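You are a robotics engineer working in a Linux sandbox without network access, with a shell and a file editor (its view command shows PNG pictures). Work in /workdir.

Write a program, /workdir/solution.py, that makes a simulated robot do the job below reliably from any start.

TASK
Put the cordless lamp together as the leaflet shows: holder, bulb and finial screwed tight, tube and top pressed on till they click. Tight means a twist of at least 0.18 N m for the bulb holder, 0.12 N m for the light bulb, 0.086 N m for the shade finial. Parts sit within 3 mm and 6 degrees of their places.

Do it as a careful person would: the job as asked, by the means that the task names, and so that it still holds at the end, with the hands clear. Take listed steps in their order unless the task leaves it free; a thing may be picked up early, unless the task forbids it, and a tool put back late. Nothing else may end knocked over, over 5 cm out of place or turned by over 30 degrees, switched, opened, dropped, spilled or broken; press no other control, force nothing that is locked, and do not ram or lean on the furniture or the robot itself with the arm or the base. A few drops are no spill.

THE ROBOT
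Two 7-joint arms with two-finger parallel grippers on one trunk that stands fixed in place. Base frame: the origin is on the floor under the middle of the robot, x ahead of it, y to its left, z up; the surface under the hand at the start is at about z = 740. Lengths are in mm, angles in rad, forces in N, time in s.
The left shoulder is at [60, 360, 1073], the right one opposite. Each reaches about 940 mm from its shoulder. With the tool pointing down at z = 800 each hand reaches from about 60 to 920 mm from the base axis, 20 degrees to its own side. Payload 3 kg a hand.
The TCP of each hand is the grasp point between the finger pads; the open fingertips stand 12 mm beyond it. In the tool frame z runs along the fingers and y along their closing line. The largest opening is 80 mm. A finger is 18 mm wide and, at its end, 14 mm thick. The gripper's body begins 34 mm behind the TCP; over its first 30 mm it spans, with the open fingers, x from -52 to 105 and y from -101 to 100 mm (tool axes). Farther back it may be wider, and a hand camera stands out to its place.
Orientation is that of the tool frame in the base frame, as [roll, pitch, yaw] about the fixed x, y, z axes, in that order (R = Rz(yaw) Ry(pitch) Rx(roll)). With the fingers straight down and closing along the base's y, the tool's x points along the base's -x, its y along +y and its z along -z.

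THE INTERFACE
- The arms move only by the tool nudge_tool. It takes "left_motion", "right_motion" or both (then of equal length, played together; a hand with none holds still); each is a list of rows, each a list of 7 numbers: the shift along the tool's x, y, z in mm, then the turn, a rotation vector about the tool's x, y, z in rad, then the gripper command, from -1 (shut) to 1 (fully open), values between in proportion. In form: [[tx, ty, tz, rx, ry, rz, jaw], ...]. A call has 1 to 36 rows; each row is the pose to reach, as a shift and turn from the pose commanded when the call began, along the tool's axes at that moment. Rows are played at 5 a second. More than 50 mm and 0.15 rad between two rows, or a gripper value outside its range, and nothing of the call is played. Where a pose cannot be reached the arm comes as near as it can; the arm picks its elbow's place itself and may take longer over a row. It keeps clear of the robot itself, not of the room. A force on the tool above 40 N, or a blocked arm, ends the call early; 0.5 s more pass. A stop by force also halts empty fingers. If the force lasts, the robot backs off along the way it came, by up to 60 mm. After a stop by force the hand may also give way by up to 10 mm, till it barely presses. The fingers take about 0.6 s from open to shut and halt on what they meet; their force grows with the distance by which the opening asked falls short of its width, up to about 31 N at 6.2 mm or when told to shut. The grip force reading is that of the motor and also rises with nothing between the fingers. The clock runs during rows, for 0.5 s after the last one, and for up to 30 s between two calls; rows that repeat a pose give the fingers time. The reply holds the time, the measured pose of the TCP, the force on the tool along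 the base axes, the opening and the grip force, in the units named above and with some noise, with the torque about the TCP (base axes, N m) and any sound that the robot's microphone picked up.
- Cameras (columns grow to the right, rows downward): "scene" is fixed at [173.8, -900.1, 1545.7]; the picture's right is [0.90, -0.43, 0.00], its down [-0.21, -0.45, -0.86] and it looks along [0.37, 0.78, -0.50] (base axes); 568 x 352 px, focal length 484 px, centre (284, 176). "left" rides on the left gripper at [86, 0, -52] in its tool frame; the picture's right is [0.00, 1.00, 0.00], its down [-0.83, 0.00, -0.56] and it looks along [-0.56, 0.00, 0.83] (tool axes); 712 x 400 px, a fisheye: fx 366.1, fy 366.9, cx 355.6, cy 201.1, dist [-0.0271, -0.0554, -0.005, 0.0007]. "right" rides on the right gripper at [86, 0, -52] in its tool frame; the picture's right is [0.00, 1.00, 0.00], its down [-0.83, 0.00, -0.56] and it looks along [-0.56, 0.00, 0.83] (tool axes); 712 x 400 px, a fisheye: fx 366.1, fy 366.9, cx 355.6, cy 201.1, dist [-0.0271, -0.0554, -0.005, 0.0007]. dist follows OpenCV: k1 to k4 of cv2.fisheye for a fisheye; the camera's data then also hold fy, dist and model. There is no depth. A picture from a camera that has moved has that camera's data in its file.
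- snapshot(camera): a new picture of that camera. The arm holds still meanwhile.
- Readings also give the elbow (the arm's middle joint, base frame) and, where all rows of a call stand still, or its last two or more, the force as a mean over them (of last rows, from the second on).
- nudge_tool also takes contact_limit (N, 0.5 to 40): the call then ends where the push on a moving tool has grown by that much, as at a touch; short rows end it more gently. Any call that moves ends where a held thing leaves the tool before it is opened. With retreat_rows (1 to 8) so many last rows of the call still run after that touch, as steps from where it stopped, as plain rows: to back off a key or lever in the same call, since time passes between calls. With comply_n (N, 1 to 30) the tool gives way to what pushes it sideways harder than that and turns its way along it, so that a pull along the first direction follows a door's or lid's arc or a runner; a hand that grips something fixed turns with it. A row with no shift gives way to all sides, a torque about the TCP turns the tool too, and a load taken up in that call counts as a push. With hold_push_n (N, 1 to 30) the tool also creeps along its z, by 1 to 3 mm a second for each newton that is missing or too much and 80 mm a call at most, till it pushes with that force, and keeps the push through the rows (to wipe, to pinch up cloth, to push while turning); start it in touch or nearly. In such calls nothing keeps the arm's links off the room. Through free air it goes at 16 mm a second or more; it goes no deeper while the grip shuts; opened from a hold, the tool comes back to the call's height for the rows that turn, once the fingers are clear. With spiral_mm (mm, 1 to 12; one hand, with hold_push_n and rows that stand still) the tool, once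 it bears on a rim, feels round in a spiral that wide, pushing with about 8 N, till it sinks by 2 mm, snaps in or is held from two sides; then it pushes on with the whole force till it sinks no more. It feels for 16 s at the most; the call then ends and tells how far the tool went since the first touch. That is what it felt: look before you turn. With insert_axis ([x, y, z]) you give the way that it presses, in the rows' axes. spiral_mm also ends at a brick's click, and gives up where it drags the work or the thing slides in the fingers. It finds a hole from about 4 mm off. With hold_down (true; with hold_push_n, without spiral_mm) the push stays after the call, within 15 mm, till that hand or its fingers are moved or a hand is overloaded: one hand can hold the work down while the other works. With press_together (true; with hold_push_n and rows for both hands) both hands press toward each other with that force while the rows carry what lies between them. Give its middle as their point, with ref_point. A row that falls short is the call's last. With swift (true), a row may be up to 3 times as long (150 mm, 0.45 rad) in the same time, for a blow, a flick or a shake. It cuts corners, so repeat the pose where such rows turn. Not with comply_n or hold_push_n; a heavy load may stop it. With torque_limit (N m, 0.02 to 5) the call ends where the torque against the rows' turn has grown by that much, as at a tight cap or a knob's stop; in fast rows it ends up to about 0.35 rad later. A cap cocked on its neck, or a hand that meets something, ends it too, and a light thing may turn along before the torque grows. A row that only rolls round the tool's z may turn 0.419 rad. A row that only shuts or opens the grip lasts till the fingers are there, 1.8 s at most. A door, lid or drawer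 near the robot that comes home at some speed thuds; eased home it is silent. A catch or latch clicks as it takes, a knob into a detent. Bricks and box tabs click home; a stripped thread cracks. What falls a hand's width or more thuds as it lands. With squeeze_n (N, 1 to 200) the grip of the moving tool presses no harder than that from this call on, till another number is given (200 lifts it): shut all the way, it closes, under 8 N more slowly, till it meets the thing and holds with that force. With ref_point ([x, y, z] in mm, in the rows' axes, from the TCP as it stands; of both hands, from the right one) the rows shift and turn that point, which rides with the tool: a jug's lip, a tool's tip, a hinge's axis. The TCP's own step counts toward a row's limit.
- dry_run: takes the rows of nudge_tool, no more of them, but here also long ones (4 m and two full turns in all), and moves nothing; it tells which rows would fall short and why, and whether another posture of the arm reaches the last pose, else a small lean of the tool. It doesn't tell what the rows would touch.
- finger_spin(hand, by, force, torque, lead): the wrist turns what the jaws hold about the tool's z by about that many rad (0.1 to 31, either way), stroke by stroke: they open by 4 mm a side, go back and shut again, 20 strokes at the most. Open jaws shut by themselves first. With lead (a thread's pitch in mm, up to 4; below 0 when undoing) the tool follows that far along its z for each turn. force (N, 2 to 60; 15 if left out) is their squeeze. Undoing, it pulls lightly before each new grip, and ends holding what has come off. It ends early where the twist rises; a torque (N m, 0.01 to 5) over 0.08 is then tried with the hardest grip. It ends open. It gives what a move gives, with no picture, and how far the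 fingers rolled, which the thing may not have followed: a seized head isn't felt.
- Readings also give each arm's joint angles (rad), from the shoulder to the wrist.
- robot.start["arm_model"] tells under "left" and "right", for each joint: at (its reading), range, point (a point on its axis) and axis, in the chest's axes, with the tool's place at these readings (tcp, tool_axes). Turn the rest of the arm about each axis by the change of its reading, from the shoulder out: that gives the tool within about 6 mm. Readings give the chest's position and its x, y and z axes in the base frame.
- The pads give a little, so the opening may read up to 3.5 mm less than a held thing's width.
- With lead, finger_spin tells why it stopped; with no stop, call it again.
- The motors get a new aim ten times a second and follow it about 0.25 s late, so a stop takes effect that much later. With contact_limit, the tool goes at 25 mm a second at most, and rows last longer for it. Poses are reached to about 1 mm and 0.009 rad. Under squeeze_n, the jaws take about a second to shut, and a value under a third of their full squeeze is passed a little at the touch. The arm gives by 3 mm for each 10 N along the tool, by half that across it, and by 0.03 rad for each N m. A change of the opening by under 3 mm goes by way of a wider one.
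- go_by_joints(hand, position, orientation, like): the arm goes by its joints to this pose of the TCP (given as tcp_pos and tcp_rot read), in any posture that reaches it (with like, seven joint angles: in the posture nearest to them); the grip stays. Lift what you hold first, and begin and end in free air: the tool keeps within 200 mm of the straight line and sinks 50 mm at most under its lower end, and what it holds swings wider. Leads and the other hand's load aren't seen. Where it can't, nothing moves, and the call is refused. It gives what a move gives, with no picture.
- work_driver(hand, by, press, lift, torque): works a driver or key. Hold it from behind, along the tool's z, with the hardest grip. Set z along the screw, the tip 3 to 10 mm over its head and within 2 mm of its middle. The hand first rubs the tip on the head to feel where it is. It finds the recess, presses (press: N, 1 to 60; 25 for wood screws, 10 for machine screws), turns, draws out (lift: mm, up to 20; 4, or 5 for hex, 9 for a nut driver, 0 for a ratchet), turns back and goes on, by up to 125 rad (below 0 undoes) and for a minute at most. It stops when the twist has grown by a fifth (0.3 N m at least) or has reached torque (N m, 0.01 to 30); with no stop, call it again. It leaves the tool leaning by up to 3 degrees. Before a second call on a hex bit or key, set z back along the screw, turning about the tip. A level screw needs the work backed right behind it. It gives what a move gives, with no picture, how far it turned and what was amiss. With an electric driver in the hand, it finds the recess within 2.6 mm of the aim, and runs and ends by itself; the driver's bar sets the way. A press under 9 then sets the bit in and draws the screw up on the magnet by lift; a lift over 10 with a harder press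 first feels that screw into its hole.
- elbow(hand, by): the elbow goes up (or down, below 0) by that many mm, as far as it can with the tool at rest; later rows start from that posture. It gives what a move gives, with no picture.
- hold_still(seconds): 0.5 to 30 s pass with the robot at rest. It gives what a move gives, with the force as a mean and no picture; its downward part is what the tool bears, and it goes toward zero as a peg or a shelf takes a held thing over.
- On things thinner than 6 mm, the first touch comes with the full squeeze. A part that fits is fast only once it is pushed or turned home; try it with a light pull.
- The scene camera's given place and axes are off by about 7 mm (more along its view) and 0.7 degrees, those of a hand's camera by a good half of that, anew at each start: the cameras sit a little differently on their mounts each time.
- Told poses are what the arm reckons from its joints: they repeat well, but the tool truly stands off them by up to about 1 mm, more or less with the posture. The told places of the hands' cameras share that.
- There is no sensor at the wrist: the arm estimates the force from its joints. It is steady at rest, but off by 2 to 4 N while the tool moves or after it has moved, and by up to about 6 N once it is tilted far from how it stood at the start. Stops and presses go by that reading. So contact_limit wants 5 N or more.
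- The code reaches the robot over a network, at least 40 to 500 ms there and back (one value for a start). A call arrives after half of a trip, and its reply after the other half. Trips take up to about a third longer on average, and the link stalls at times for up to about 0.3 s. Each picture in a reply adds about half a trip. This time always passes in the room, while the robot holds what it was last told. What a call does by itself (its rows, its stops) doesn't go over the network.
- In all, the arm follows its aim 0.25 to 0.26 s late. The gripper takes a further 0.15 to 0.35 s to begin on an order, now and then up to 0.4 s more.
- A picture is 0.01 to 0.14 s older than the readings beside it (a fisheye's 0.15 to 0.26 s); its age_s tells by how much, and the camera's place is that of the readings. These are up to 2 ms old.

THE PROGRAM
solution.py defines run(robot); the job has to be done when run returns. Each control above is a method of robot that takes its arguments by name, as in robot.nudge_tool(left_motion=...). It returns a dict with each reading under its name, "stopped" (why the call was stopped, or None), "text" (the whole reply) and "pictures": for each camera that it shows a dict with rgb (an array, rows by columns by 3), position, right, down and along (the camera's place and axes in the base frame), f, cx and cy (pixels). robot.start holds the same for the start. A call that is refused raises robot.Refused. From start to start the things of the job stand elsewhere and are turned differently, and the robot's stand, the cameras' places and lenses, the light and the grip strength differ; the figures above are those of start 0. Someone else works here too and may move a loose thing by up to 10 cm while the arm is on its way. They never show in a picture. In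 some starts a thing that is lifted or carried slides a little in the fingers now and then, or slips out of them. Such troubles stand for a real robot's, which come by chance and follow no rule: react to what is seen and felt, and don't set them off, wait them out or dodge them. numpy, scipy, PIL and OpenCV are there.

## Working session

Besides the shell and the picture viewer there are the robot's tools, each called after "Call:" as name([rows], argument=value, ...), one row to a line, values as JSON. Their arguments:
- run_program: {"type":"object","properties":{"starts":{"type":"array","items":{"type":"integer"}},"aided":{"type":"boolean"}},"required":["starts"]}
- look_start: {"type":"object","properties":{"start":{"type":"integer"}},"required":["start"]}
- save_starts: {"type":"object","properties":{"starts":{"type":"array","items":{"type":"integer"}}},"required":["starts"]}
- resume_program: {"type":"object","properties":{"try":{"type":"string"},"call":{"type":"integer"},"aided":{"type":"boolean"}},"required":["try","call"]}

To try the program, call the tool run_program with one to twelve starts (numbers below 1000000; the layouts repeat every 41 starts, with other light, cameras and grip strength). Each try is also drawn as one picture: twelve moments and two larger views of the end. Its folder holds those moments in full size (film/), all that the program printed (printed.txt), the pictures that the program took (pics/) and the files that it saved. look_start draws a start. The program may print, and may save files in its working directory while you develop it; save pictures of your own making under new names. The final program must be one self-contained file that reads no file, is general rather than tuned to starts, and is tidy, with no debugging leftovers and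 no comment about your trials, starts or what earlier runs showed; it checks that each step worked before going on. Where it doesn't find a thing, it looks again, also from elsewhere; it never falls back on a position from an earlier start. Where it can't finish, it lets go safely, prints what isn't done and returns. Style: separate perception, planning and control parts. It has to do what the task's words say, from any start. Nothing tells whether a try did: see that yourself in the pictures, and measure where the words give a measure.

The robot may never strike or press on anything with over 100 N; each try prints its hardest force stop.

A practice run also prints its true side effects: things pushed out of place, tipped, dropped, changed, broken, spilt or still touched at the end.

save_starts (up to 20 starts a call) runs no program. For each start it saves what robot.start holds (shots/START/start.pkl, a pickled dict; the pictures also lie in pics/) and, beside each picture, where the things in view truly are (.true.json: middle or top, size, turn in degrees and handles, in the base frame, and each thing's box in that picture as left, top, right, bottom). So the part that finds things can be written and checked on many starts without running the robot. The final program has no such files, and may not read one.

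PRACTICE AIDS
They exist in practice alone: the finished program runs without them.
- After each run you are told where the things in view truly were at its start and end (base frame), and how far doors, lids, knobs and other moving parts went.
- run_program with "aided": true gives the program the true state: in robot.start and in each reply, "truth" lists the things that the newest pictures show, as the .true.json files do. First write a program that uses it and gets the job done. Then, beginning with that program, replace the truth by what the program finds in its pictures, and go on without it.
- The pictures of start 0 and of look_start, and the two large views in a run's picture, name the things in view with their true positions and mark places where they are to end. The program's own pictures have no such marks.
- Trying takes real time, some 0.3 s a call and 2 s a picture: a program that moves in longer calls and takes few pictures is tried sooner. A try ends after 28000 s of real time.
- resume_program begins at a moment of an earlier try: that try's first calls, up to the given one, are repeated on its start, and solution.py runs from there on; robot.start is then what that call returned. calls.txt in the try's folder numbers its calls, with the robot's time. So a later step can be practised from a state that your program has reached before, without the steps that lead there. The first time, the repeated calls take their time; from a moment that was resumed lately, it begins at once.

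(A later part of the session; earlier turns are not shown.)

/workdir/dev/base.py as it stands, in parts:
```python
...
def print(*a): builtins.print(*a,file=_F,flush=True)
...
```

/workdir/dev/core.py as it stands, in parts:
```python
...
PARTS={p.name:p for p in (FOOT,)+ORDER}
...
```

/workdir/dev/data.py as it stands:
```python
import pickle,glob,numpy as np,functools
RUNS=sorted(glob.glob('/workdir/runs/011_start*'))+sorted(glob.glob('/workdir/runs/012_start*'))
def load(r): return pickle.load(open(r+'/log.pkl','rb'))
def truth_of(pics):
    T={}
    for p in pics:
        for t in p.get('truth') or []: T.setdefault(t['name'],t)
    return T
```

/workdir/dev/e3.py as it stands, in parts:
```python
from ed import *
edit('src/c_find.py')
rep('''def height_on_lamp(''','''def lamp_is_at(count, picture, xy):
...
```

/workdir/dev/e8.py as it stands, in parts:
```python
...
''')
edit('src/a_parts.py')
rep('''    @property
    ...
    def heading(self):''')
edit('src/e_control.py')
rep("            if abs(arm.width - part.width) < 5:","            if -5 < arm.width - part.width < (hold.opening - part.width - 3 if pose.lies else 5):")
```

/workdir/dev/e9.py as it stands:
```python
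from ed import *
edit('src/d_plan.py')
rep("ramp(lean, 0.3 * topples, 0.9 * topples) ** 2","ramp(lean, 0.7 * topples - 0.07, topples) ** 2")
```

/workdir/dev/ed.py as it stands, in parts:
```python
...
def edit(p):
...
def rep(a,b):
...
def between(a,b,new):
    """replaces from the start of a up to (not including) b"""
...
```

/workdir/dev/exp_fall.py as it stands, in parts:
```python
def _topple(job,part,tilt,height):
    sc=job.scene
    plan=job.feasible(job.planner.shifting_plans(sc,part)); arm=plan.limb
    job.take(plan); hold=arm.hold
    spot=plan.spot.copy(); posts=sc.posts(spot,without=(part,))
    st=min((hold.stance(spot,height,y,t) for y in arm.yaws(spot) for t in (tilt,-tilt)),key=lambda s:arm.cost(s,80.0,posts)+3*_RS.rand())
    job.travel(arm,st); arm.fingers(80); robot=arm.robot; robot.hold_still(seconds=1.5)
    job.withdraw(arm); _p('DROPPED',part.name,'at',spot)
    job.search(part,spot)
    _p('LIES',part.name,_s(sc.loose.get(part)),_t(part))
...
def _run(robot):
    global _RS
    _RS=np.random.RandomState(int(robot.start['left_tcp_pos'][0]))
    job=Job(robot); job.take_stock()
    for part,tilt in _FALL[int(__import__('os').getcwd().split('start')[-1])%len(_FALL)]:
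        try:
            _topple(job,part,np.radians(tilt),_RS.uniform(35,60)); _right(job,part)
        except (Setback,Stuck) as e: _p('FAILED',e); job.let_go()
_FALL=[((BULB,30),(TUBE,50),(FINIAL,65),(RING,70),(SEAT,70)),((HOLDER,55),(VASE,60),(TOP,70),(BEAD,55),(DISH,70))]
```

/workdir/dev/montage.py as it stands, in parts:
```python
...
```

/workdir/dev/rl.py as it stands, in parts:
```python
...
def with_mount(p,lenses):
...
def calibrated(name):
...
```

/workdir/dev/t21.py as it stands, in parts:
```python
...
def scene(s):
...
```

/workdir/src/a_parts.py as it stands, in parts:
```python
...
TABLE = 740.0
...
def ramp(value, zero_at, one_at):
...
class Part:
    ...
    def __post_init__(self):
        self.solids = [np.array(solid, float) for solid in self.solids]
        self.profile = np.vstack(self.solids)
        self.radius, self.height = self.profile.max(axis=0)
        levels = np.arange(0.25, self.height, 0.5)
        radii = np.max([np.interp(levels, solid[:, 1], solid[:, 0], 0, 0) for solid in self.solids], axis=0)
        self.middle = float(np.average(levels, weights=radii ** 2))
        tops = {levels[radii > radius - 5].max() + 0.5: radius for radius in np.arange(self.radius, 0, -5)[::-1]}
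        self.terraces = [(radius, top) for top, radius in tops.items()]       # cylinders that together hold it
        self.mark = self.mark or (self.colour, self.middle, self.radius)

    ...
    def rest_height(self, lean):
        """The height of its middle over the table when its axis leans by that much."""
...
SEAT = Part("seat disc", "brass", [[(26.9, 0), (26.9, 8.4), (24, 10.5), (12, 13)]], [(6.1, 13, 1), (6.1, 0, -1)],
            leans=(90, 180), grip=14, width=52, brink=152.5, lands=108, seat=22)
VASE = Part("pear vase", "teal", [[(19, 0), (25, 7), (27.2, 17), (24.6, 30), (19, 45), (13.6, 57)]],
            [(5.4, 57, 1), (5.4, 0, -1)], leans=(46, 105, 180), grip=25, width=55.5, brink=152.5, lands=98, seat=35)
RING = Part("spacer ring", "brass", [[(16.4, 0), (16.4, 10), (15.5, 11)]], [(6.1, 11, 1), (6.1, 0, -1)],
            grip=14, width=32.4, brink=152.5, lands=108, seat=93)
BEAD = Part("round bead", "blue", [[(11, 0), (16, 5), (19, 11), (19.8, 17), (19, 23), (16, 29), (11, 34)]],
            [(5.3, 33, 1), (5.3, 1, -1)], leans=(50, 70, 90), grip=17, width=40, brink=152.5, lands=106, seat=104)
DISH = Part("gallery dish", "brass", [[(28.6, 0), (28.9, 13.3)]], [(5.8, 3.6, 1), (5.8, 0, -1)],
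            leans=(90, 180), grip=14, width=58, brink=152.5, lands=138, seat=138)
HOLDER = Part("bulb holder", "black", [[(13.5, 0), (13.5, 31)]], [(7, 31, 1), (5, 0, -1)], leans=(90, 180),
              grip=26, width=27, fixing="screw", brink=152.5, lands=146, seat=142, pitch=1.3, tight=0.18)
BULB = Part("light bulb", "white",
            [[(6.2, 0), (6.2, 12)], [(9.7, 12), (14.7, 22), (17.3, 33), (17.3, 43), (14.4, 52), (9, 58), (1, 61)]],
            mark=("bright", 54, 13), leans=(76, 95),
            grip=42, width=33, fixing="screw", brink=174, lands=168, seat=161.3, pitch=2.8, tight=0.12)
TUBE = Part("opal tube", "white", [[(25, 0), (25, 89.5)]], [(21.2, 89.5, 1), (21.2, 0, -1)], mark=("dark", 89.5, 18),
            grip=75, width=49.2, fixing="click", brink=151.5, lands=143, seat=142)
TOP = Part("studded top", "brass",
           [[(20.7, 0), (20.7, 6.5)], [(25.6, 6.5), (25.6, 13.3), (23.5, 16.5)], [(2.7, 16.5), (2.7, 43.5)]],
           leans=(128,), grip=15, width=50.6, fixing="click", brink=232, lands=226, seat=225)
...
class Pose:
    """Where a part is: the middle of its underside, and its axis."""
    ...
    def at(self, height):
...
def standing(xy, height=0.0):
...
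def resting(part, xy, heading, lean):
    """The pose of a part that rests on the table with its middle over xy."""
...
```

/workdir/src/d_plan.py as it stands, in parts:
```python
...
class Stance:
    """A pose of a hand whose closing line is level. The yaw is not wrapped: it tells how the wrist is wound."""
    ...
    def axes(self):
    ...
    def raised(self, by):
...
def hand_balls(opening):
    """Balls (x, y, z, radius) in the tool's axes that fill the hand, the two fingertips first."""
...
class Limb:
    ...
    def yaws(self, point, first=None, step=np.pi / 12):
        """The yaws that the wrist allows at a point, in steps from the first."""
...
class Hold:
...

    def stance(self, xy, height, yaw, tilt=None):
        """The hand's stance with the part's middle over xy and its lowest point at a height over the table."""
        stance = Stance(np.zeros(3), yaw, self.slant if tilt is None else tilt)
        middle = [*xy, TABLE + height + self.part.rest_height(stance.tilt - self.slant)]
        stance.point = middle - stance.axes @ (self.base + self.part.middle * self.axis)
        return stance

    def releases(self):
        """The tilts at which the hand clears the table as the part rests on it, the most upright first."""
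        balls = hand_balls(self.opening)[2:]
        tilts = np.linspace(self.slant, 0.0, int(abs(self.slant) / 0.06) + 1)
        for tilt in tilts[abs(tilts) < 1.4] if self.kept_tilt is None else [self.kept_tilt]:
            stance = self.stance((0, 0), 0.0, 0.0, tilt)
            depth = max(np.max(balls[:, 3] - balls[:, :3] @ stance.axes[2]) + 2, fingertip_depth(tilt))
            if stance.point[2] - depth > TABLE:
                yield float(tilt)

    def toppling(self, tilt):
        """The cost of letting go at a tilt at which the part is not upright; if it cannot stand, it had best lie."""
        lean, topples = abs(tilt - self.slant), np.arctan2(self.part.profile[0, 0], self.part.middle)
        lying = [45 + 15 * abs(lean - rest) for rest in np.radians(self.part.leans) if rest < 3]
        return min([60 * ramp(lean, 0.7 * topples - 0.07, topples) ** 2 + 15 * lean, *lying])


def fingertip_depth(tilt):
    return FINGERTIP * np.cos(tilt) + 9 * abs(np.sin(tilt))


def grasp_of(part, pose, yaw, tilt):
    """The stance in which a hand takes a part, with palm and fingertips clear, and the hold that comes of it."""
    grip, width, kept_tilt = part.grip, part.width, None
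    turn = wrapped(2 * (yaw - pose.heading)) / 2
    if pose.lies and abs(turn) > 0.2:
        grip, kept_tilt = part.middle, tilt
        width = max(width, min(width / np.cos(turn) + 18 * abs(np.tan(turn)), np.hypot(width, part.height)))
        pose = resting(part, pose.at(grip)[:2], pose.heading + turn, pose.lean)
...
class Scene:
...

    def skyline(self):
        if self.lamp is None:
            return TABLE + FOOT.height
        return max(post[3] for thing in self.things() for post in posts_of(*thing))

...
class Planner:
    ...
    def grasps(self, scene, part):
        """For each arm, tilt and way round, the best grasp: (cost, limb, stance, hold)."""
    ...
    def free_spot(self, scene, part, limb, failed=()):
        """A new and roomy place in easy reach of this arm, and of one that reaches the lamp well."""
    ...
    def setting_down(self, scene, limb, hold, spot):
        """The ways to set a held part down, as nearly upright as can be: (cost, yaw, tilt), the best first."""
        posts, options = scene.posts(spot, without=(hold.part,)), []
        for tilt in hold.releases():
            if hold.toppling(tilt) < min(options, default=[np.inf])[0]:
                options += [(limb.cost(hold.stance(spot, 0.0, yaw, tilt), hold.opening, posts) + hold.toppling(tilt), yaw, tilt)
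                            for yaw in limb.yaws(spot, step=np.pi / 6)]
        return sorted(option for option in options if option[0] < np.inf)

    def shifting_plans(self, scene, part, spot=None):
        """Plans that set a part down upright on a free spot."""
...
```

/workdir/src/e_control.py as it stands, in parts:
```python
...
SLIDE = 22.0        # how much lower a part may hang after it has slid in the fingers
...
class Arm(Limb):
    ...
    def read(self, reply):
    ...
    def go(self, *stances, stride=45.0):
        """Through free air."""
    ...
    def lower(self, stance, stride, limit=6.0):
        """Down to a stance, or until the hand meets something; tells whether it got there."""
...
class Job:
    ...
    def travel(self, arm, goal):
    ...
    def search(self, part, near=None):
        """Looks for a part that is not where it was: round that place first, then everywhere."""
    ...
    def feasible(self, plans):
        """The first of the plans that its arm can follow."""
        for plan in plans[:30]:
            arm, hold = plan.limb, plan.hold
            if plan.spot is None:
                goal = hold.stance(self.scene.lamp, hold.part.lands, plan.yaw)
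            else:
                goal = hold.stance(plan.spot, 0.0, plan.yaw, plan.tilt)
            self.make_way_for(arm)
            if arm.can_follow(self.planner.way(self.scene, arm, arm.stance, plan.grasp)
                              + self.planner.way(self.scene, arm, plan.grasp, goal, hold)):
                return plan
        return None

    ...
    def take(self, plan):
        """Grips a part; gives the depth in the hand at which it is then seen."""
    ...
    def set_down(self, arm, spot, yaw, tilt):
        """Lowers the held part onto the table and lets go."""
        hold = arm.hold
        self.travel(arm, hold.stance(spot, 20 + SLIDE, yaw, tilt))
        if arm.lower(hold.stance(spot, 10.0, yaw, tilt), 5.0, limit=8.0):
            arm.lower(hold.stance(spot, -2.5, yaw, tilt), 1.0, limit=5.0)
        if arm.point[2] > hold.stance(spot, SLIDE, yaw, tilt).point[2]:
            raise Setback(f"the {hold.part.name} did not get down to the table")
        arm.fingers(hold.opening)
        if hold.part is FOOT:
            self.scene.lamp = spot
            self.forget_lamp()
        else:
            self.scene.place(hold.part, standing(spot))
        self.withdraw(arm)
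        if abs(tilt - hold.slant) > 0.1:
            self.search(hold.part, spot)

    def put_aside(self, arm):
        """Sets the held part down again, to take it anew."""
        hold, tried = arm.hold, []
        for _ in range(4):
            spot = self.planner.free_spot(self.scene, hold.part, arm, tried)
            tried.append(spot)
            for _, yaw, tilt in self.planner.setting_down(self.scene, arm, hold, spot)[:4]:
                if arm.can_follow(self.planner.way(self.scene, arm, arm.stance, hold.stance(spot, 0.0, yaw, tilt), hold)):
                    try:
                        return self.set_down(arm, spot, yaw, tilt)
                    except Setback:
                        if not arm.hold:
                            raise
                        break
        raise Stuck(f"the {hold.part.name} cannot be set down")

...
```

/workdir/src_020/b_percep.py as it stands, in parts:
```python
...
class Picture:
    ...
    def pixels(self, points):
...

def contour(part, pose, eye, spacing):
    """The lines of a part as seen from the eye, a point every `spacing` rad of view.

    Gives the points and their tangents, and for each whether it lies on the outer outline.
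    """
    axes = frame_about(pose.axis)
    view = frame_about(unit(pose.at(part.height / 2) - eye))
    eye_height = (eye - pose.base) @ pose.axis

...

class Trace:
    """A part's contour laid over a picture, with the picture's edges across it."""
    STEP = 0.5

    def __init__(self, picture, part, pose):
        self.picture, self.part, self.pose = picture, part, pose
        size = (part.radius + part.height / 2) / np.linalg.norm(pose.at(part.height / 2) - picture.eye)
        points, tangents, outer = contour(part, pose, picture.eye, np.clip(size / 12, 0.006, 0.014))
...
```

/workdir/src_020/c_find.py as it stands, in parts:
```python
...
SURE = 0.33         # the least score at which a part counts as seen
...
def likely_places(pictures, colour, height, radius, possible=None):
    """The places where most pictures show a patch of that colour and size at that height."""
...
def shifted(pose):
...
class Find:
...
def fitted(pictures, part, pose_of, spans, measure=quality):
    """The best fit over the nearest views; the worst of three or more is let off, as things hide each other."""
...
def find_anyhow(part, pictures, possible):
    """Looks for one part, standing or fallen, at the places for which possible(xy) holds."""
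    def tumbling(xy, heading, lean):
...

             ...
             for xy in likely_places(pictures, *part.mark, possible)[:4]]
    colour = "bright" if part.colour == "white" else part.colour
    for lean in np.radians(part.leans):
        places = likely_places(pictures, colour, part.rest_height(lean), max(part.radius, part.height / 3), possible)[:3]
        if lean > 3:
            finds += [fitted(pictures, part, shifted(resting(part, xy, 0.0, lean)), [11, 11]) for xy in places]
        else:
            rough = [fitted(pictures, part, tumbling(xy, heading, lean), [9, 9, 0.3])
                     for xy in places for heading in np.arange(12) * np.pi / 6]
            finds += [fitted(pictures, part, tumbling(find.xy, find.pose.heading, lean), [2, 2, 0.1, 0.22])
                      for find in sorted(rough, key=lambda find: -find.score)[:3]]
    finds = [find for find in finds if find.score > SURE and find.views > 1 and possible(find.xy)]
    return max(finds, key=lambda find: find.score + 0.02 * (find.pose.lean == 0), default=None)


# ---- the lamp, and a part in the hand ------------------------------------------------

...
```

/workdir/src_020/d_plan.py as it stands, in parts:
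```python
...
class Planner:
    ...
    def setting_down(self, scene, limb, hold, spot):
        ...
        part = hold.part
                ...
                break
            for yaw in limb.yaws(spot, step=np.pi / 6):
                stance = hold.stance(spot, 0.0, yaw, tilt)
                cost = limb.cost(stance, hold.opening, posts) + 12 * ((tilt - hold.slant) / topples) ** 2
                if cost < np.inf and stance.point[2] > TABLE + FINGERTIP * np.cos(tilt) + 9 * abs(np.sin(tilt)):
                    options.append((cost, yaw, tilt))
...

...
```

View /workdir/dev/x.png

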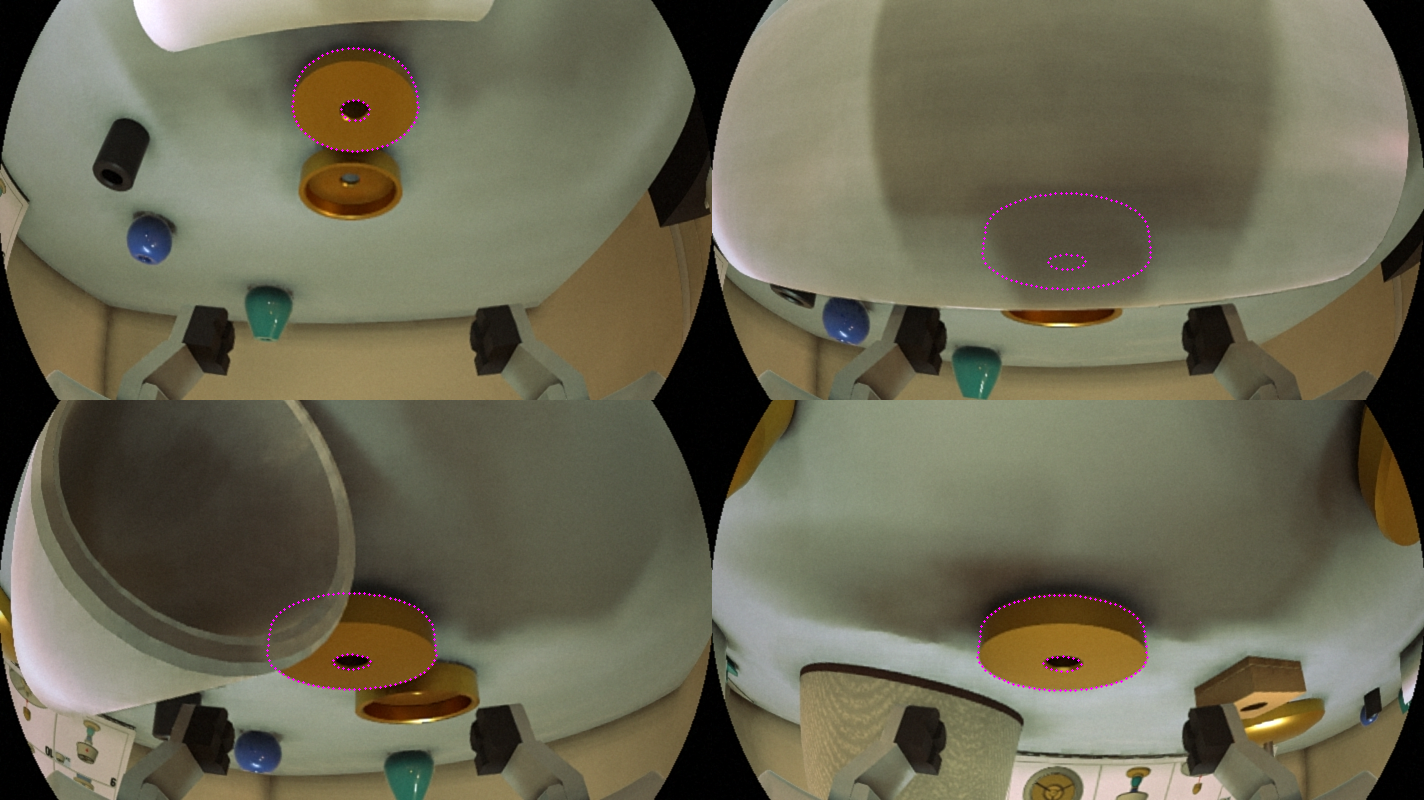

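```bash
cd /workdir/dev; cat > falls.py <<'E'
"""collects the three-picture searches of runs: (run, part, pictures, truth)"""
from rl import *
import re
def searches(name):
    L,lenses=calibrated(name); out=[]
    for l in open('/workdir/runs/%s/out.txt'%name):
        m=re.search(r'#(\d+) +\= find_anyhow (\w+ \w+) \[3\]',l)
        if m:
            n=int(m[1]); raw=[p for p in L if p['call']<=n and p['side']!='scene'][-3:]
            ts=[t for p in raw for t in p.get('truth') or [] if t['name']==m[2]]
            if ts: out.append((n,PARTS[m[2]],raw,ts[-1]))
    seen=set()
    for n,part,raw,t in out:
        key=(part.name,tuple(np.round(np.array(t['centre'])/4)),t['tilt'])
        if (key,1) in seen: continue
        seen.add((key,1) if key in seen else key)
        yield n,part,[with_mount(p,lenses) for p in raw],t
E
cat > t35.py <<'E'
from falls import *
for name in ['015_start2','015_start4','020_start3','021_start3','021_start8','021_start13','021_start14']:
    for n,part,pics,t in searches(name):
        if t['tilt'] in (0,180) and 180 in part.leans:
            xy=np.array(t['centre'][:2])
            a=fitted(pics,part,shifted(standing(xy)),[11,11]); b=fitted(pics,part,shifted(resting(part,xy,0,np.pi)),[11,11])
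            print(name,n,part.name,t['tilt'],'up %.2f down %.2f'%(a.score,b.score),flush=True)
E
python3 t35.py
```

```text
015_start2 47 seat disc 0 up 0.84 down 0.61
015_start2 53 seat disc 0 up 0.84 down 0.50
015_start4 47 seat disc 0 up 0.78 down 0.49
020_start3 119 bulb holder 180 up 0.66 down 0.83
020_start3 179 bulb holder 0 up 0.83 down 0.72
020_start3 185 bulb holder 0 up 0.81 down 0.71
021_start3 127 bulb holder 0 up 0.84 down 0.74
021_start3 133 bulb holder 0 up 0.82 down 0.74
021_start3 188 pear vase 0 up 0.58 down 0.24
021_start3 194 pear vase 0 up 0.58 down 0.27
021_start3 302 gallery dish 0 up 0.81 down 0.69
021_start3 310 gallery dish 0 up 0.81 down 0.70
021_start8 871 seat disc 0 up 0.77 down 0.51
021_start8 883 seat disc 0 up 0.72 down 0.45
021_start13 88 bulb holder 0 up 0.81 down 0.75
021_start13 96 bulb holder 0 up 0.83 down 0.75
021_start13 203 gallery dish 0 up 0.83 down 0.73
021_start13 209 gallery dish 0 up 0.85 down 0.76
021_start14 858 seat disc 180 up 0.60 down 0.79
021_start14 866 seat disc 180 up 0.65 down 0.79
021_start14 942 seat disc 180 up 0.66 down 0.75
021_start14 973 seat disc 180 up 0.69 down 0.72
021_start14 1006 seat disc 180 up 0.67 down 0.76
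021_start14 1039 seat disc 180 up 0.66 down 0.74
021_start14 1045 seat disc 180 up 0.66 down 0.78
```

```bash
cd /workdir/dev; cat > e10.py <<'E'
from ed import *
edit('src/d_plan.py')
between('''    def stance(self, xy, height, yaw, tilt=None):''','''def fingertip_depth''','''    def stance(self, xy, height, yaw, tilt=None):
        """The hand's stance with the part's middle over xy and its lowest point at a height over the table."""
        stance = Stance(np.zeros(3), yaw, self.slant if tilt is None else tilt)
        middle = [*xy, TABLE + height + self.part.rest_height(stance.tilt - self.slant)]
        stance.point = middle - stance.axes @ (self.base + self.part.middle * self.axis)
        return stance

    def shortfall(self, tilt):
        """How far over the table the part still is when the hand is as low as it can go."""
        balls, stance = hand_balls(self.opening)[2:], self.stance((0, 0), 0.0, 0.0, tilt)
        depth = max(np.max(balls[:, 3] - balls[:, :3] @ stance.axes[2]) + 2.1, fingertip_depth(tilt))
        return max(0.0, TABLE + depth - stance.point[2])

    def on_table(self, xy, yaw, tilt):
        return self.stance(xy, self.shortfall(tilt), yaw, tilt)

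    def releases(self):
        """The tilts at which the part can be let go on the table, the most upright first.

        A disc can only be turned over if it is let go a little above the table.
        """
        tilts = np.linspace(self.slant, 0.0, int(abs(self.slant) / 0.06) + 1)
        tilts = tilts[abs(tilts) < 1.55] if self.kept_tilt is None else [self.kept_tilt]
        leeway = 30.0 if self.part.flat and abs(self.slant) > 2 else 0.0
        return [float(tilt) for tilt in tilts if self.shortfall(tilt) <= leeway]

    def toppling(self, tilt):
        """The cost of letting go at a tilt at which the part is not upright; if it cannot stand, it had best lie."""
        part, lean = self.part, abs(tilt - self.slant)
        topples = np.arctan2(part.profile[0, 0], part.middle)
        lying = [45 + 15 * abs(lean - rest) for rest in np.radians(part.leans) if rest < 3 and not part.flat]
        return min([60 * ramp(lean, 0.7 * topples - 0.07, topples) ** 2 + 20 * lean, *lying])


''')
rep('''                options += [(limb.cost(hold.stance(spot, 0.0, yaw, tilt), hold.opening, posts) + hold.toppling(tilt), yaw, tilt)
                            for yaw in limb.yaws(spot, step=np.pi / 6)]
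''','''                for yaw in limb.yaws(spot, step=np.pi / 6):
                    cost = limb.cost(hold.on_table(spot, yaw, tilt), hold.opening, posts)
                    options.append((cost + hold.toppling(tilt), yaw, tilt))
''')
edit('src/a_parts.py')
rep('''        self.mark = self.mark or''','''        self.flat = self.height < self.radius
        self.mark = self.mark or''')
rep("leans=(46, 105, 180)","leans=(46, 108, 180)")
rep("leans=(76, 95)","leans=(76, 92)")
edit('src/e_control.py')
rep("goal = hold.stance(plan.spot, 0.0, plan.yaw, plan.tilt)","goal = hold.on_table(plan.spot, plan.yaw, plan.tilt)")
rep("arm.stance, hold.stance(spot, 0.0, yaw, tilt), hold)","arm.stance, hold.on_table(spot, yaw, tilt), hold)")
rep('''        hold = arm.hold
        self.travel(arm, hold.stance(spot, 20 + SLIDE, yaw, tilt))
        if arm.lower(hold.stance(spot, 10.0, yaw, tilt), 5.0, limit=8.0):
            arm.lower(hold.stance(spot, -2.5, yaw, tilt), 1.0, limit=5.0)
        if arm.point[2] > hold.stance(spot, SLIDE, yaw, tilt).point[2]:
''','''        hold, down = arm.hold, arm.hold.on_table(spot, yaw, tilt)
        self.travel(arm, down.raised(20 + SLIDE))
        if arm.lower(down.raised(10), 5.0, limit=8.0):
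            arm.lower(down.raised(-2.5), 1.0, limit=5.0)
        if arm.point[2] > down.point[2] + SLIDE:
''')
rep('''        if abs(tilt - hold.slant) > 0.1:
            self.search(hold.part, spot)''','''        if abs(tilt - hold.slant) > 0.1 or abs(tilt) > 0.8:
            self.search(hold.part, spot)''')
edit('src/c_find.py')
between('''    colour = "bright" if part.colour == "white" else part.colour
''','''    finds = [find for find in finds if find.score > SURE and find.views > 1''','''    for lean in np.radians(part.leans):
        size, height = max(part.radius, part.height / 3), part.rest_height(lean)
        places = likely_places(pictures, part.colour, height, size, possible)[:2]
        places += likely_places(pictures, "bright", height, size, possible)[:2] if part.colour == "white" else []
        if lean > 3:
            finds += [fitted(pictures, part, shifted(resting(part, xy, 0.0, lean)), [11, 11]) for xy in places]
            continue
        guesses = [(xy, heading) for xy in places for heading in np.arange(12) * np.pi / 6]
        for spans in ([9, 9, 0.3], [9, 9, 0.3], [2, 2, 0.1, 0.15]):
            fits = [fitted(pictures, part, tumbling(xy, heading, lean), spans) for xy, heading in guesses]
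            fits = sorted(fits, key=lambda find: -find.score)[:3]
            guesses = [(find.xy, find.pose.heading + about) for find in fits for about in (0, np.pi)]
        finds += fits
''')
E
python3 e10.py
cat > t36.py <<'E'
from falls import *
import time
for name in sys.argv[1:]:
    for n,part,pics,t in searches(name):
        if t['tilt']>5:
            xy=np.array(t['centre'][:2]); t0=time.time()
            f=find_anyhow(part,pics,lambda p:np.linalg.norm(p-xy)<190)
            print(name,n,part.name,t['tilt'],'yaw',t['yaw'],f and 'lean %.0f head %.0f score %.2f err %s'%(np.degrees(f.pose.lean),np.degrees(f.pose.heading),f.score,f.pose.at(part.height/2)-t['centre']),'%.0fs'%(time.time()-t0),flush=True)
E
(python3 t36.py 020_start3 020_start14 021_start3 > s1.txt &  python3 t36.py 021_start8 021_start13 021_start14 > s2.txt; wait); cat s1.txt s2.txt
```

```text
020_start3 57 bulb holder 91 yaw -41.0 lean 90 head -132 score 0.77 err [ 0.58 -0.34 -0.41] 2s
020_start3 65 bulb holder 91 yaw -41.0 lean 90 head 49 score 0.77 err [ 0.54 -0.5  -0.4 ] 2s
020_start3 119 bulb holder 180 yaw -110.0 lean 180 head 0 score 0.84 err [ 0.5  -0.44 -0.5 ] 1s
020_start3 146 bulb holder 91 yaw -144.0 lean 91 head -53 score 0.77 err [ 1.09  0.19 -0.26] 1s
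020_start3 208 pear vase 46 yaw -5.0 lean 54 head -30 score 0.58 err [ 0.89 -0.16 -1.16] 4s
020_start3 224 pear vase 46 yaw -5.0 lean 54 head -29 score 0.59 err [ 1.17  0.05 -1.16] 4s
020_start3 250 pear vase 46 yaw -91.0 lean 46 head 115 score 0.54 err [-0.27  0.22 -0.48] 3s
020_start3 266 pear vase 46 yaw -91.0 lean 46 head 117 score 0.52 err [-0.14  0.29 -0.5 ] 4s
020_start14 61 light bulb 95 yaw 123.0 lean 91 head 35 score 0.70 err [0.43 0.02 0.5 ] 7s
020_start14 73 light bulb 95 yaw 123.0 lean 93 head 36 score 0.57 err [-0.07  0.33  0.84] 6s
020_start14 102 light bulb 95 yaw 139.0 lean 93 head 52 score 0.54 err [-0.16  0.61  0.85] 7s
020_start14 127 light bulb 95 yaw 88.0 lean 90 head -14 score 0.55 err [-0.23 -0.29  0.4 ] 8s
020_start14 139 light bulb 95 yaw 88.0 lean 91 head -14 score 0.56 err [-0.26 -0.16  0.41] 8s
020_start14 187 light bulb 76 yaw 121.0 lean 77 head 11 score 0.60 err [ 1.03 -0.55  0.26] 8s
020_start14 193 light bulb 76 yaw 121.0 lean 77 head 11 score 0.64 err [ 0.6  -0.54  0.27] 9s
021_start3 57 bulb holder 91 yaw -60.0 lean 91 head -150 score 0.77 err [ 1.67 -0.29 -0.37] 2s
021_start3 63 bulb holder 91 yaw -60.0 lean 89 head 30 score 0.76 err [ 1.36 -0.67 -0.28] 2s
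021_start3 93 bulb holder 91 yaw -49.0 lean 90 head -140 score 0.79 err [ 0.54 -0.18 -0.46] 2s
021_start3 158 pear vase 108 yaw -7.0 lean 108 head 94 score 0.56 err [0.56 1.96 0.89] 3s
021_start3 164 pear vase 108 yaw -7.0 lean 108 head 93 score 0.58 err [1.21 1.6  0.87] 1s
021_start3 251 round bead 67 yaw -178.0 lean 92 head -113 score 0.72 err [-0.17  0.22 -0.21] 2s
021_start3 276 round bead 180 yaw 166.0 lean 0 head 0 score 0.77 err [-0.44  0.39  0.  ] 2s
021_start3 282 round bead 180 yaw 166.0 lean 0 head 0 score 0.77 err [-0.33  0.37  0.  ] 2s
021_start8 62 light bulb 76 yaw 9.0 lean 77 head -130 score 0.70 err [-1.67  0.88  0.26] 6s
021_start8 68 light bulb 76 yaw 9.0 lean 77 head -131 score 0.64 err [-0.83  1.04  0.27] 7s
021_start8 128 opal tube 90 yaw -78.0 lean 90 head -168 score 0.77 err [-0.4   0.74  0.15] 5s
021_start8 168 opal tube 90 yaw -78.0 lean 90 head -168 score 0.76 err [-0.42  0.54  0.19] 5s
021_start8 760 shade finial 90 yaw 173.0 lean 91 head 83 score 0.89 err [-0.67  0.86 -0.52] 2s
021_start8 772 shade finial 90 yaw 173.0 lean 89 head 86 score 0.81 err [-0.69  0.81 -0.29] 2s
021_start13 57 bulb holder 91 yaw -48.0 lean 90 head 41 score 0.82 err [-1.15 -0.29 -0.48] 2s
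021_start13 63 bulb holder 91 yaw -48.0 lean 91 head -138 score 0.67 err [-1.14 -0.13 -0.23] 2s
021_start14 61 light bulb 90 yaw 100.0 lean 87 head -170 score 0.56 err [-0.37 -0.9   0.12] 7s
021_start14 67 light bulb 90 yaw 100.0 lean 88 head -171 score 0.64 err [-0.57 -0.94  0.18] 7s
021_start14 115 opal tube 90 yaw -92.0 lean 90 head 178 score 0.70 err [ 0.62 -0.53  0.2 ] 6s
021_start14 155 opal tube 90 yaw -92.0 lean 90 head 178 score 0.71 err [ 0.43 -0.41  0.28] 6s
021_start14 747 shade finial 90 yaw 20.0 lean 90 head -70 score 0.86 err [ 0.58 -0.75 -0.5 ] 2s
021_start14 759 shade finial 90 yaw 20.0 lean 91 head -70 score 0.81 err [ 0.55 -0.69 -0.51] 2s
021_start14 820 spacer ring 180 yaw -50.0 lean 0 head 0 score 0.83 err [ 0.75 -0.28  0.5 ] 2s
021_start14 832 spacer ring 180 yaw -50.0 lean 0 head 0 score 0.79 err [ 0.61 -0.07  0.5 ] 2s
021_start14 858 seat disc 180 yaw -104.0 lean 180 head 0 score 0.79 err [ 0.31 -0.49  0.5 ] 3s
021_start14 866 seat disc 180 yaw -104.0 lean 180 head 0 score 0.78 err [ 0.21 -0.31  0.5 ] 3s
021_start14 942 seat disc 180 yaw -133.0 lean 180 head 0 score 0.75 err [-0.14 -0.79  0.5 ] 3s
021_start14 973 seat disc 180 yaw 71.0 lean 180 head 0 score 0.72 err [ 0.15 -0.77  0.5 ] 3s
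021_start14 1006 seat disc 180 yaw -79.0 lean 180 head 0 score 0.75 err [ 0.27 -0.53  0.5 ] 3s
021_start14 1039 seat disc 180 yaw 137.0 lean 180 head 0 score 0.75 err [ 0.35 -0.34  0.5 ] 3s
021_start14 1045 seat disc 180 yaw 137.0 lean 180 head 0 score 0.77 err [ 0.25 -0.14  0.5 ] 3s
```

```bash
cd /workdir/dev; cat > t37.py <<'E'
from falls import *
rows=[]
for name,calls,head in (('020_start3',(57,65),-131),('021_start3',(57,93),None),('021_start13',(57,63),41)):
    for n,part,pics,t in searches(name):
        if n in calls:
            xy=np.array(t['centre'][:2]); f=find_anyhow(part,pics,lambda p:np.linalg.norm(p-xy)<190)
            ims=[]
            for p in pics:
                tr=Trace(p,part,f.pose); c=tr.pixels.mean(0); k=4.5; size=220
                M=np.array([[k,0,size/2-k*c[0]],[0,k,size/2-k*c[1]]])
                im=cv2.warpAffine((255*(p.data['rgb'][...,::-1]/255.)**0.45).astype('u1'),M,(size,size),flags=cv2.INTER_CUBIC)
                q=M[:,:2]@p.pixels(f.pose.at(40))+M[:,2]; cv2.circle(im,tuple(q.astype(int)),3,(255,0,255),-1)
                ims.append(im)
            rows.append(np.hstack(ims))
cv2.imwrite('x.png',np.vstack([np.hstack(rows[i:i+2]) for i in (0,2,4)]))
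E
python3 t37.py
```

```text
(no output)
```

View /workdir/dev/x.png

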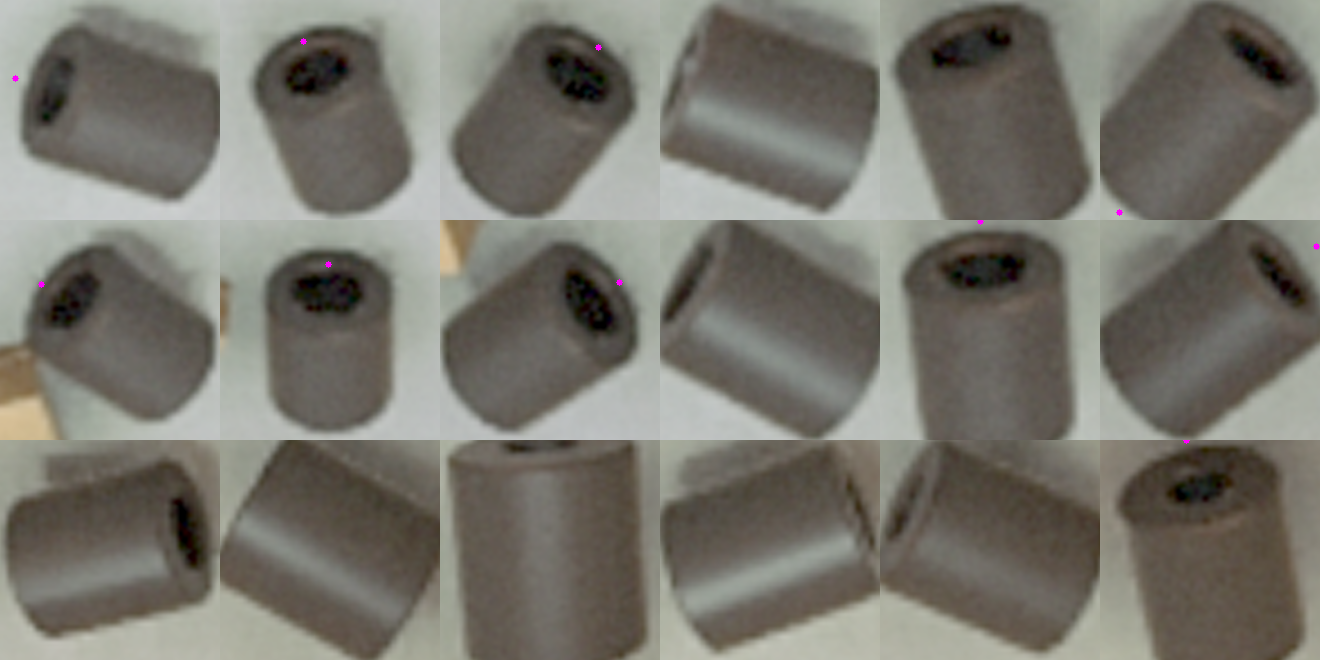

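```bash
cd /workdir/dev; cat > t38.py <<'E'
from falls import *
import core
src=open('/workdir/src/b_percep.py').read()
data=[(name,n,part,pics,t) for name in ('020_start3','021_start3','021_start13') for n,part,pics,t in searches(name) if part is HOLDER and t['tilt']==91]
for thr in (0.35,0.22,0.12):
    exec(src[src.index('def contour('):src.index('class Trace')].replace('0.35 *','%f *'%thr),vars(core))
    o=[]
    for name,n,part,pics,t in data:
        xy=np.array(t['centre'][:2]); f=find_anyhow(part,pics,lambda p:np.linalg.norm(p-xy)<190)
        g=fitted(pics,part,shifted(resting(part,f.xy,f.pose.heading+np.pi,f.pose.lean)),[2,2])
        o.append('%d %.3f/%.3f'%(np.degrees(f.pose.heading),f.score,g.score))
    print(thr,o)
E
python3 t38.py
```

```text
0.35 ['-131 0.772/0.758', '48 0.773/0.745', '-53 0.775/0.773', '-150 0.772/0.762', '29 0.759/0.752', '-140 0.785/0.780', '41 0.819/0.800', '-138 0.668/0.699']
0.22 ['-131 0.772/0.758', '48 0.773/0.745', '-53 0.775/0.713', '-150 0.772/0.762', '29 0.726/0.705', '39 0.755/0.733', '41 0.804/0.801', '-138 0.666/0.675']
0.12 ['-131 0.772/0.758', '48 0.777/0.756', '-53 0.775/0.713', '-150 0.772/0.762', '29 0.726/0.705', '39 0.755/0.733', '40 0.751/0.736', '41 0.645/0.628']
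```

```bash
cd /workdir/dev; cat > t38.py <<'E'
from falls import *
import core
src=open('/workdir/src/b_percep.py').read()
data=[(name,n,part,pics,t) for name in ('020_start3','021_start3','021_start13') for n,part,pics,t in searches(name) if part is HOLDER]
H={('020_start3',57):-131,('020_start3',65):-131,('020_start3',146):-53,('021_start3',57):-150,('021_start3',63):-150,('021_start3',93):-140,('021_start13',57):41,('021_start13',63):41}
for thr in (0.35,0.2):
  exec(src[src.index('def contour('):src.index('class Trace')].replace('0.35 *','%f *'%thr),vars(core))
  for hh,rims in ((31,[(7,31,1),(5,0,-1)]),(31.5,[(7.5,31.5,1),(5.4,0,-1)]),(32,[(7.5,32,1),(5,0,-1)]),(31.5,[(7.8,31.5,1),(5,0,-1)]),(31.5,[(7.5,31.5,1),(4.8,0,-1)]),(31.5,[(7.2,31.5,1),(5,0,-1)])):
    part=replace(HOLDER,solids=[[(13.5,0),(13.5,hh)]],rims=rims,mark=None); o=[]
    for name,n,_,pics,t in data:
        xy=np.array(t['centre'][:2]); h=np.radians(H.get((name,n),0)); lean=np.radians(90 if t['tilt']==91 else t['tilt'])
        def sc(h,lean): return fitted(pics,part,lambda s:resting(part,xy+s[:2],h+s[2],lean),[3,3,.05]).score
        a,b=sc(h,lean),sc(h+np.pi,np.pi-lean)
        o.append('%s%d%+d'%('L' if t['tilt']==91 else 'S',100*a,round(100*(a-b))))
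    print(thr,rims,' '.join(o),flush=True)
E
python3 t38.py
```

```text
0.35 [(7, 31, 1), (5, 0, -1)] L75-1 L74-2 S84+18 L75+3 S82+10 S81+10 L77+2 L75+0 L78+0 S83+10 S82+9 L82+2 L71+3 S81+7 S82+8
0.35 [(7.5, 31.5, 1), (5.4, 0, -1)] L68-4 L67-4 S78+17 L71+3 S77+6 S76+6 L72-2 L69-1 L72-1 S76+5 S75+5 L77+0 L67+3 S75+2 S76+3
0.35 [(7.5, 32, 1), (5, 0, -1)] L65-4 L63-4 S76+18 L68+4 S72+5 S72+7 L69+0 L63-2 L67+0 S71+4 S71+3 L74+0 L62+2 S70+0 S72+3
0.35 [(7.8, 31.5, 1), (5, 0, -1)] L66-7 L67-4 S79+20 L72+4 S74+5 S73+5 L69-4 L68-2 L72-1 S74+4 S73+3 L77+0 L68+3 S74+2 S74+2
0.35 [(7.5, 31.5, 1), (4.8, 0, -1)] L68-3 L67-4 S80+19 L72+3 S77+8 S76+8 L72+0 L69-1 L72-1 S76+5 S75+4 L77+0 L68+3 S75+3 S76+4
0.35 [(7.2, 31.5, 1), (5, 0, -1)] L71-1 L69-2 S79+17 L72+4 S80+10 S78+10 L73+1 L69-1 L72-1 S78+9 S77+6 L77+0 L68+3 S76+5 S78+6
0.2 [(7, 31, 1), (5, 0, -1)] L75-1 L74-2 S84+18 L75+3 S82+10 S81+10 L77+2 L72+0 L73-2 S83+10 S82+9 L80+0 L69+5 S81+7 S82+8
0.2 [(7.5, 31.5, 1), (5.4, 0, -1)] L68-4 L67-4 S78+17 L71+3 S77+6 S76+6 L72-2 L68+0 L68-1 S76+5 S75+5 L77-1 L66+5 S75+2 S76+3
0.2 [(7.5, 32, 1), (5, 0, -1)] L65-4 L63-4 S76+18 L68+4 S72+5 S72+7 L69+0 L63+0 L64-1 S71+4 S71+3 L74+0 L62+4 S70+0 S72+3
0.2 [(7.8, 31.5, 1), (5, 0, -1)] L66-7 L67-4 S79+20 L72+4 S74+5 S73+5 L69-4 L67-1 L67-2 S74+4 S73+3 L77+0 L66+4 S74+2 S74+2
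0.2 [(7.5, 31.5, 1), (4.8, 0, -1)] L68-3 L67-4 S80+19 L72+3 S77+8 S76+8 L72+0 L68-1 L68-3 S76+5 S75+4 L77+0 L65+4 S75+3 S76+4
0.2 [(7.2, 31.5, 1), (5, 0, -1)] L71-1 L69-2 S79+17 L72+4 S80+10 S78+10 L73+1 L67-1 L69-1 S78+9 S77+6 L77+0 L66+4 S76+5 S78+6
```

```bash
cd /workdir/dev; cat > e11.py <<'E'
from ed import *
edit('src/e_control.py')
rep('''            self.search(hold.part, spot)

''','''            self.search(hold.part, spot)
            self.scene.note_which_end(hold.part, down.axes @ hold.axis)

''')
edit('src/d_plan.py')
rep('''    def skyline(self):''','''    def note_which_end(self, part, axis):
        """On its side the holder looks much the same either way round: its top is where it was when let go."""
        pose = self.loose.get(part)
        if part is HOLDER and pose and pose.lies and pose.axis @ axis < 0:
            self.loose[part] = Pose(pose.at(part.height), -pose.axis)

    def skyline(self):''')
edit('dev/exp_fall.py')
rep('''    plan=job.feasible(job.planner.shifting_plans(sc,part)); arm=plan.limb
    job.take(plan); hold=arm.hold
''','''    plan=job.feasible(job.planner.shifting_plans(sc,part)); arm=plan.limb
    if tilt>1.5:
        g=[g for g in job.planner.grasps(sc,part) if g[1] is arm and g[2].tilt<-0.25 or g[2].tilt>0.6][0]
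        plan=replace(plan,limb=g[1],grasp=g[2],hold=g[3]); arm=g[1]; plan.spot=job.planner.free_spot(sc,part,arm); tilt=np.copysign(tilt,-g[2].tilt)+g[2].tilt; ts=(tilt,)
    else: ts=(tilt,-tilt)
    job.take(plan); hold=arm.hold
''')
rep("for t in (tilt,-tilt))","for t in ts)")
between("_FALL=[",None,'''_FALL=[((TUBE,50),(SEAT,100),(HOLDER,100),(RING,92)),((TOP,100),(DISH,100),(BEAD,70),(VASE,45),(BULB,30))]
''')
rep("except (Setback,Stuck) as e:","except (Setback,Stuck,IndexError,AttributeError) as e:")
E
python3 e11.py; cd ..; python3 dev/build.py hooks exp_fall
```

```text
1832 lines
```

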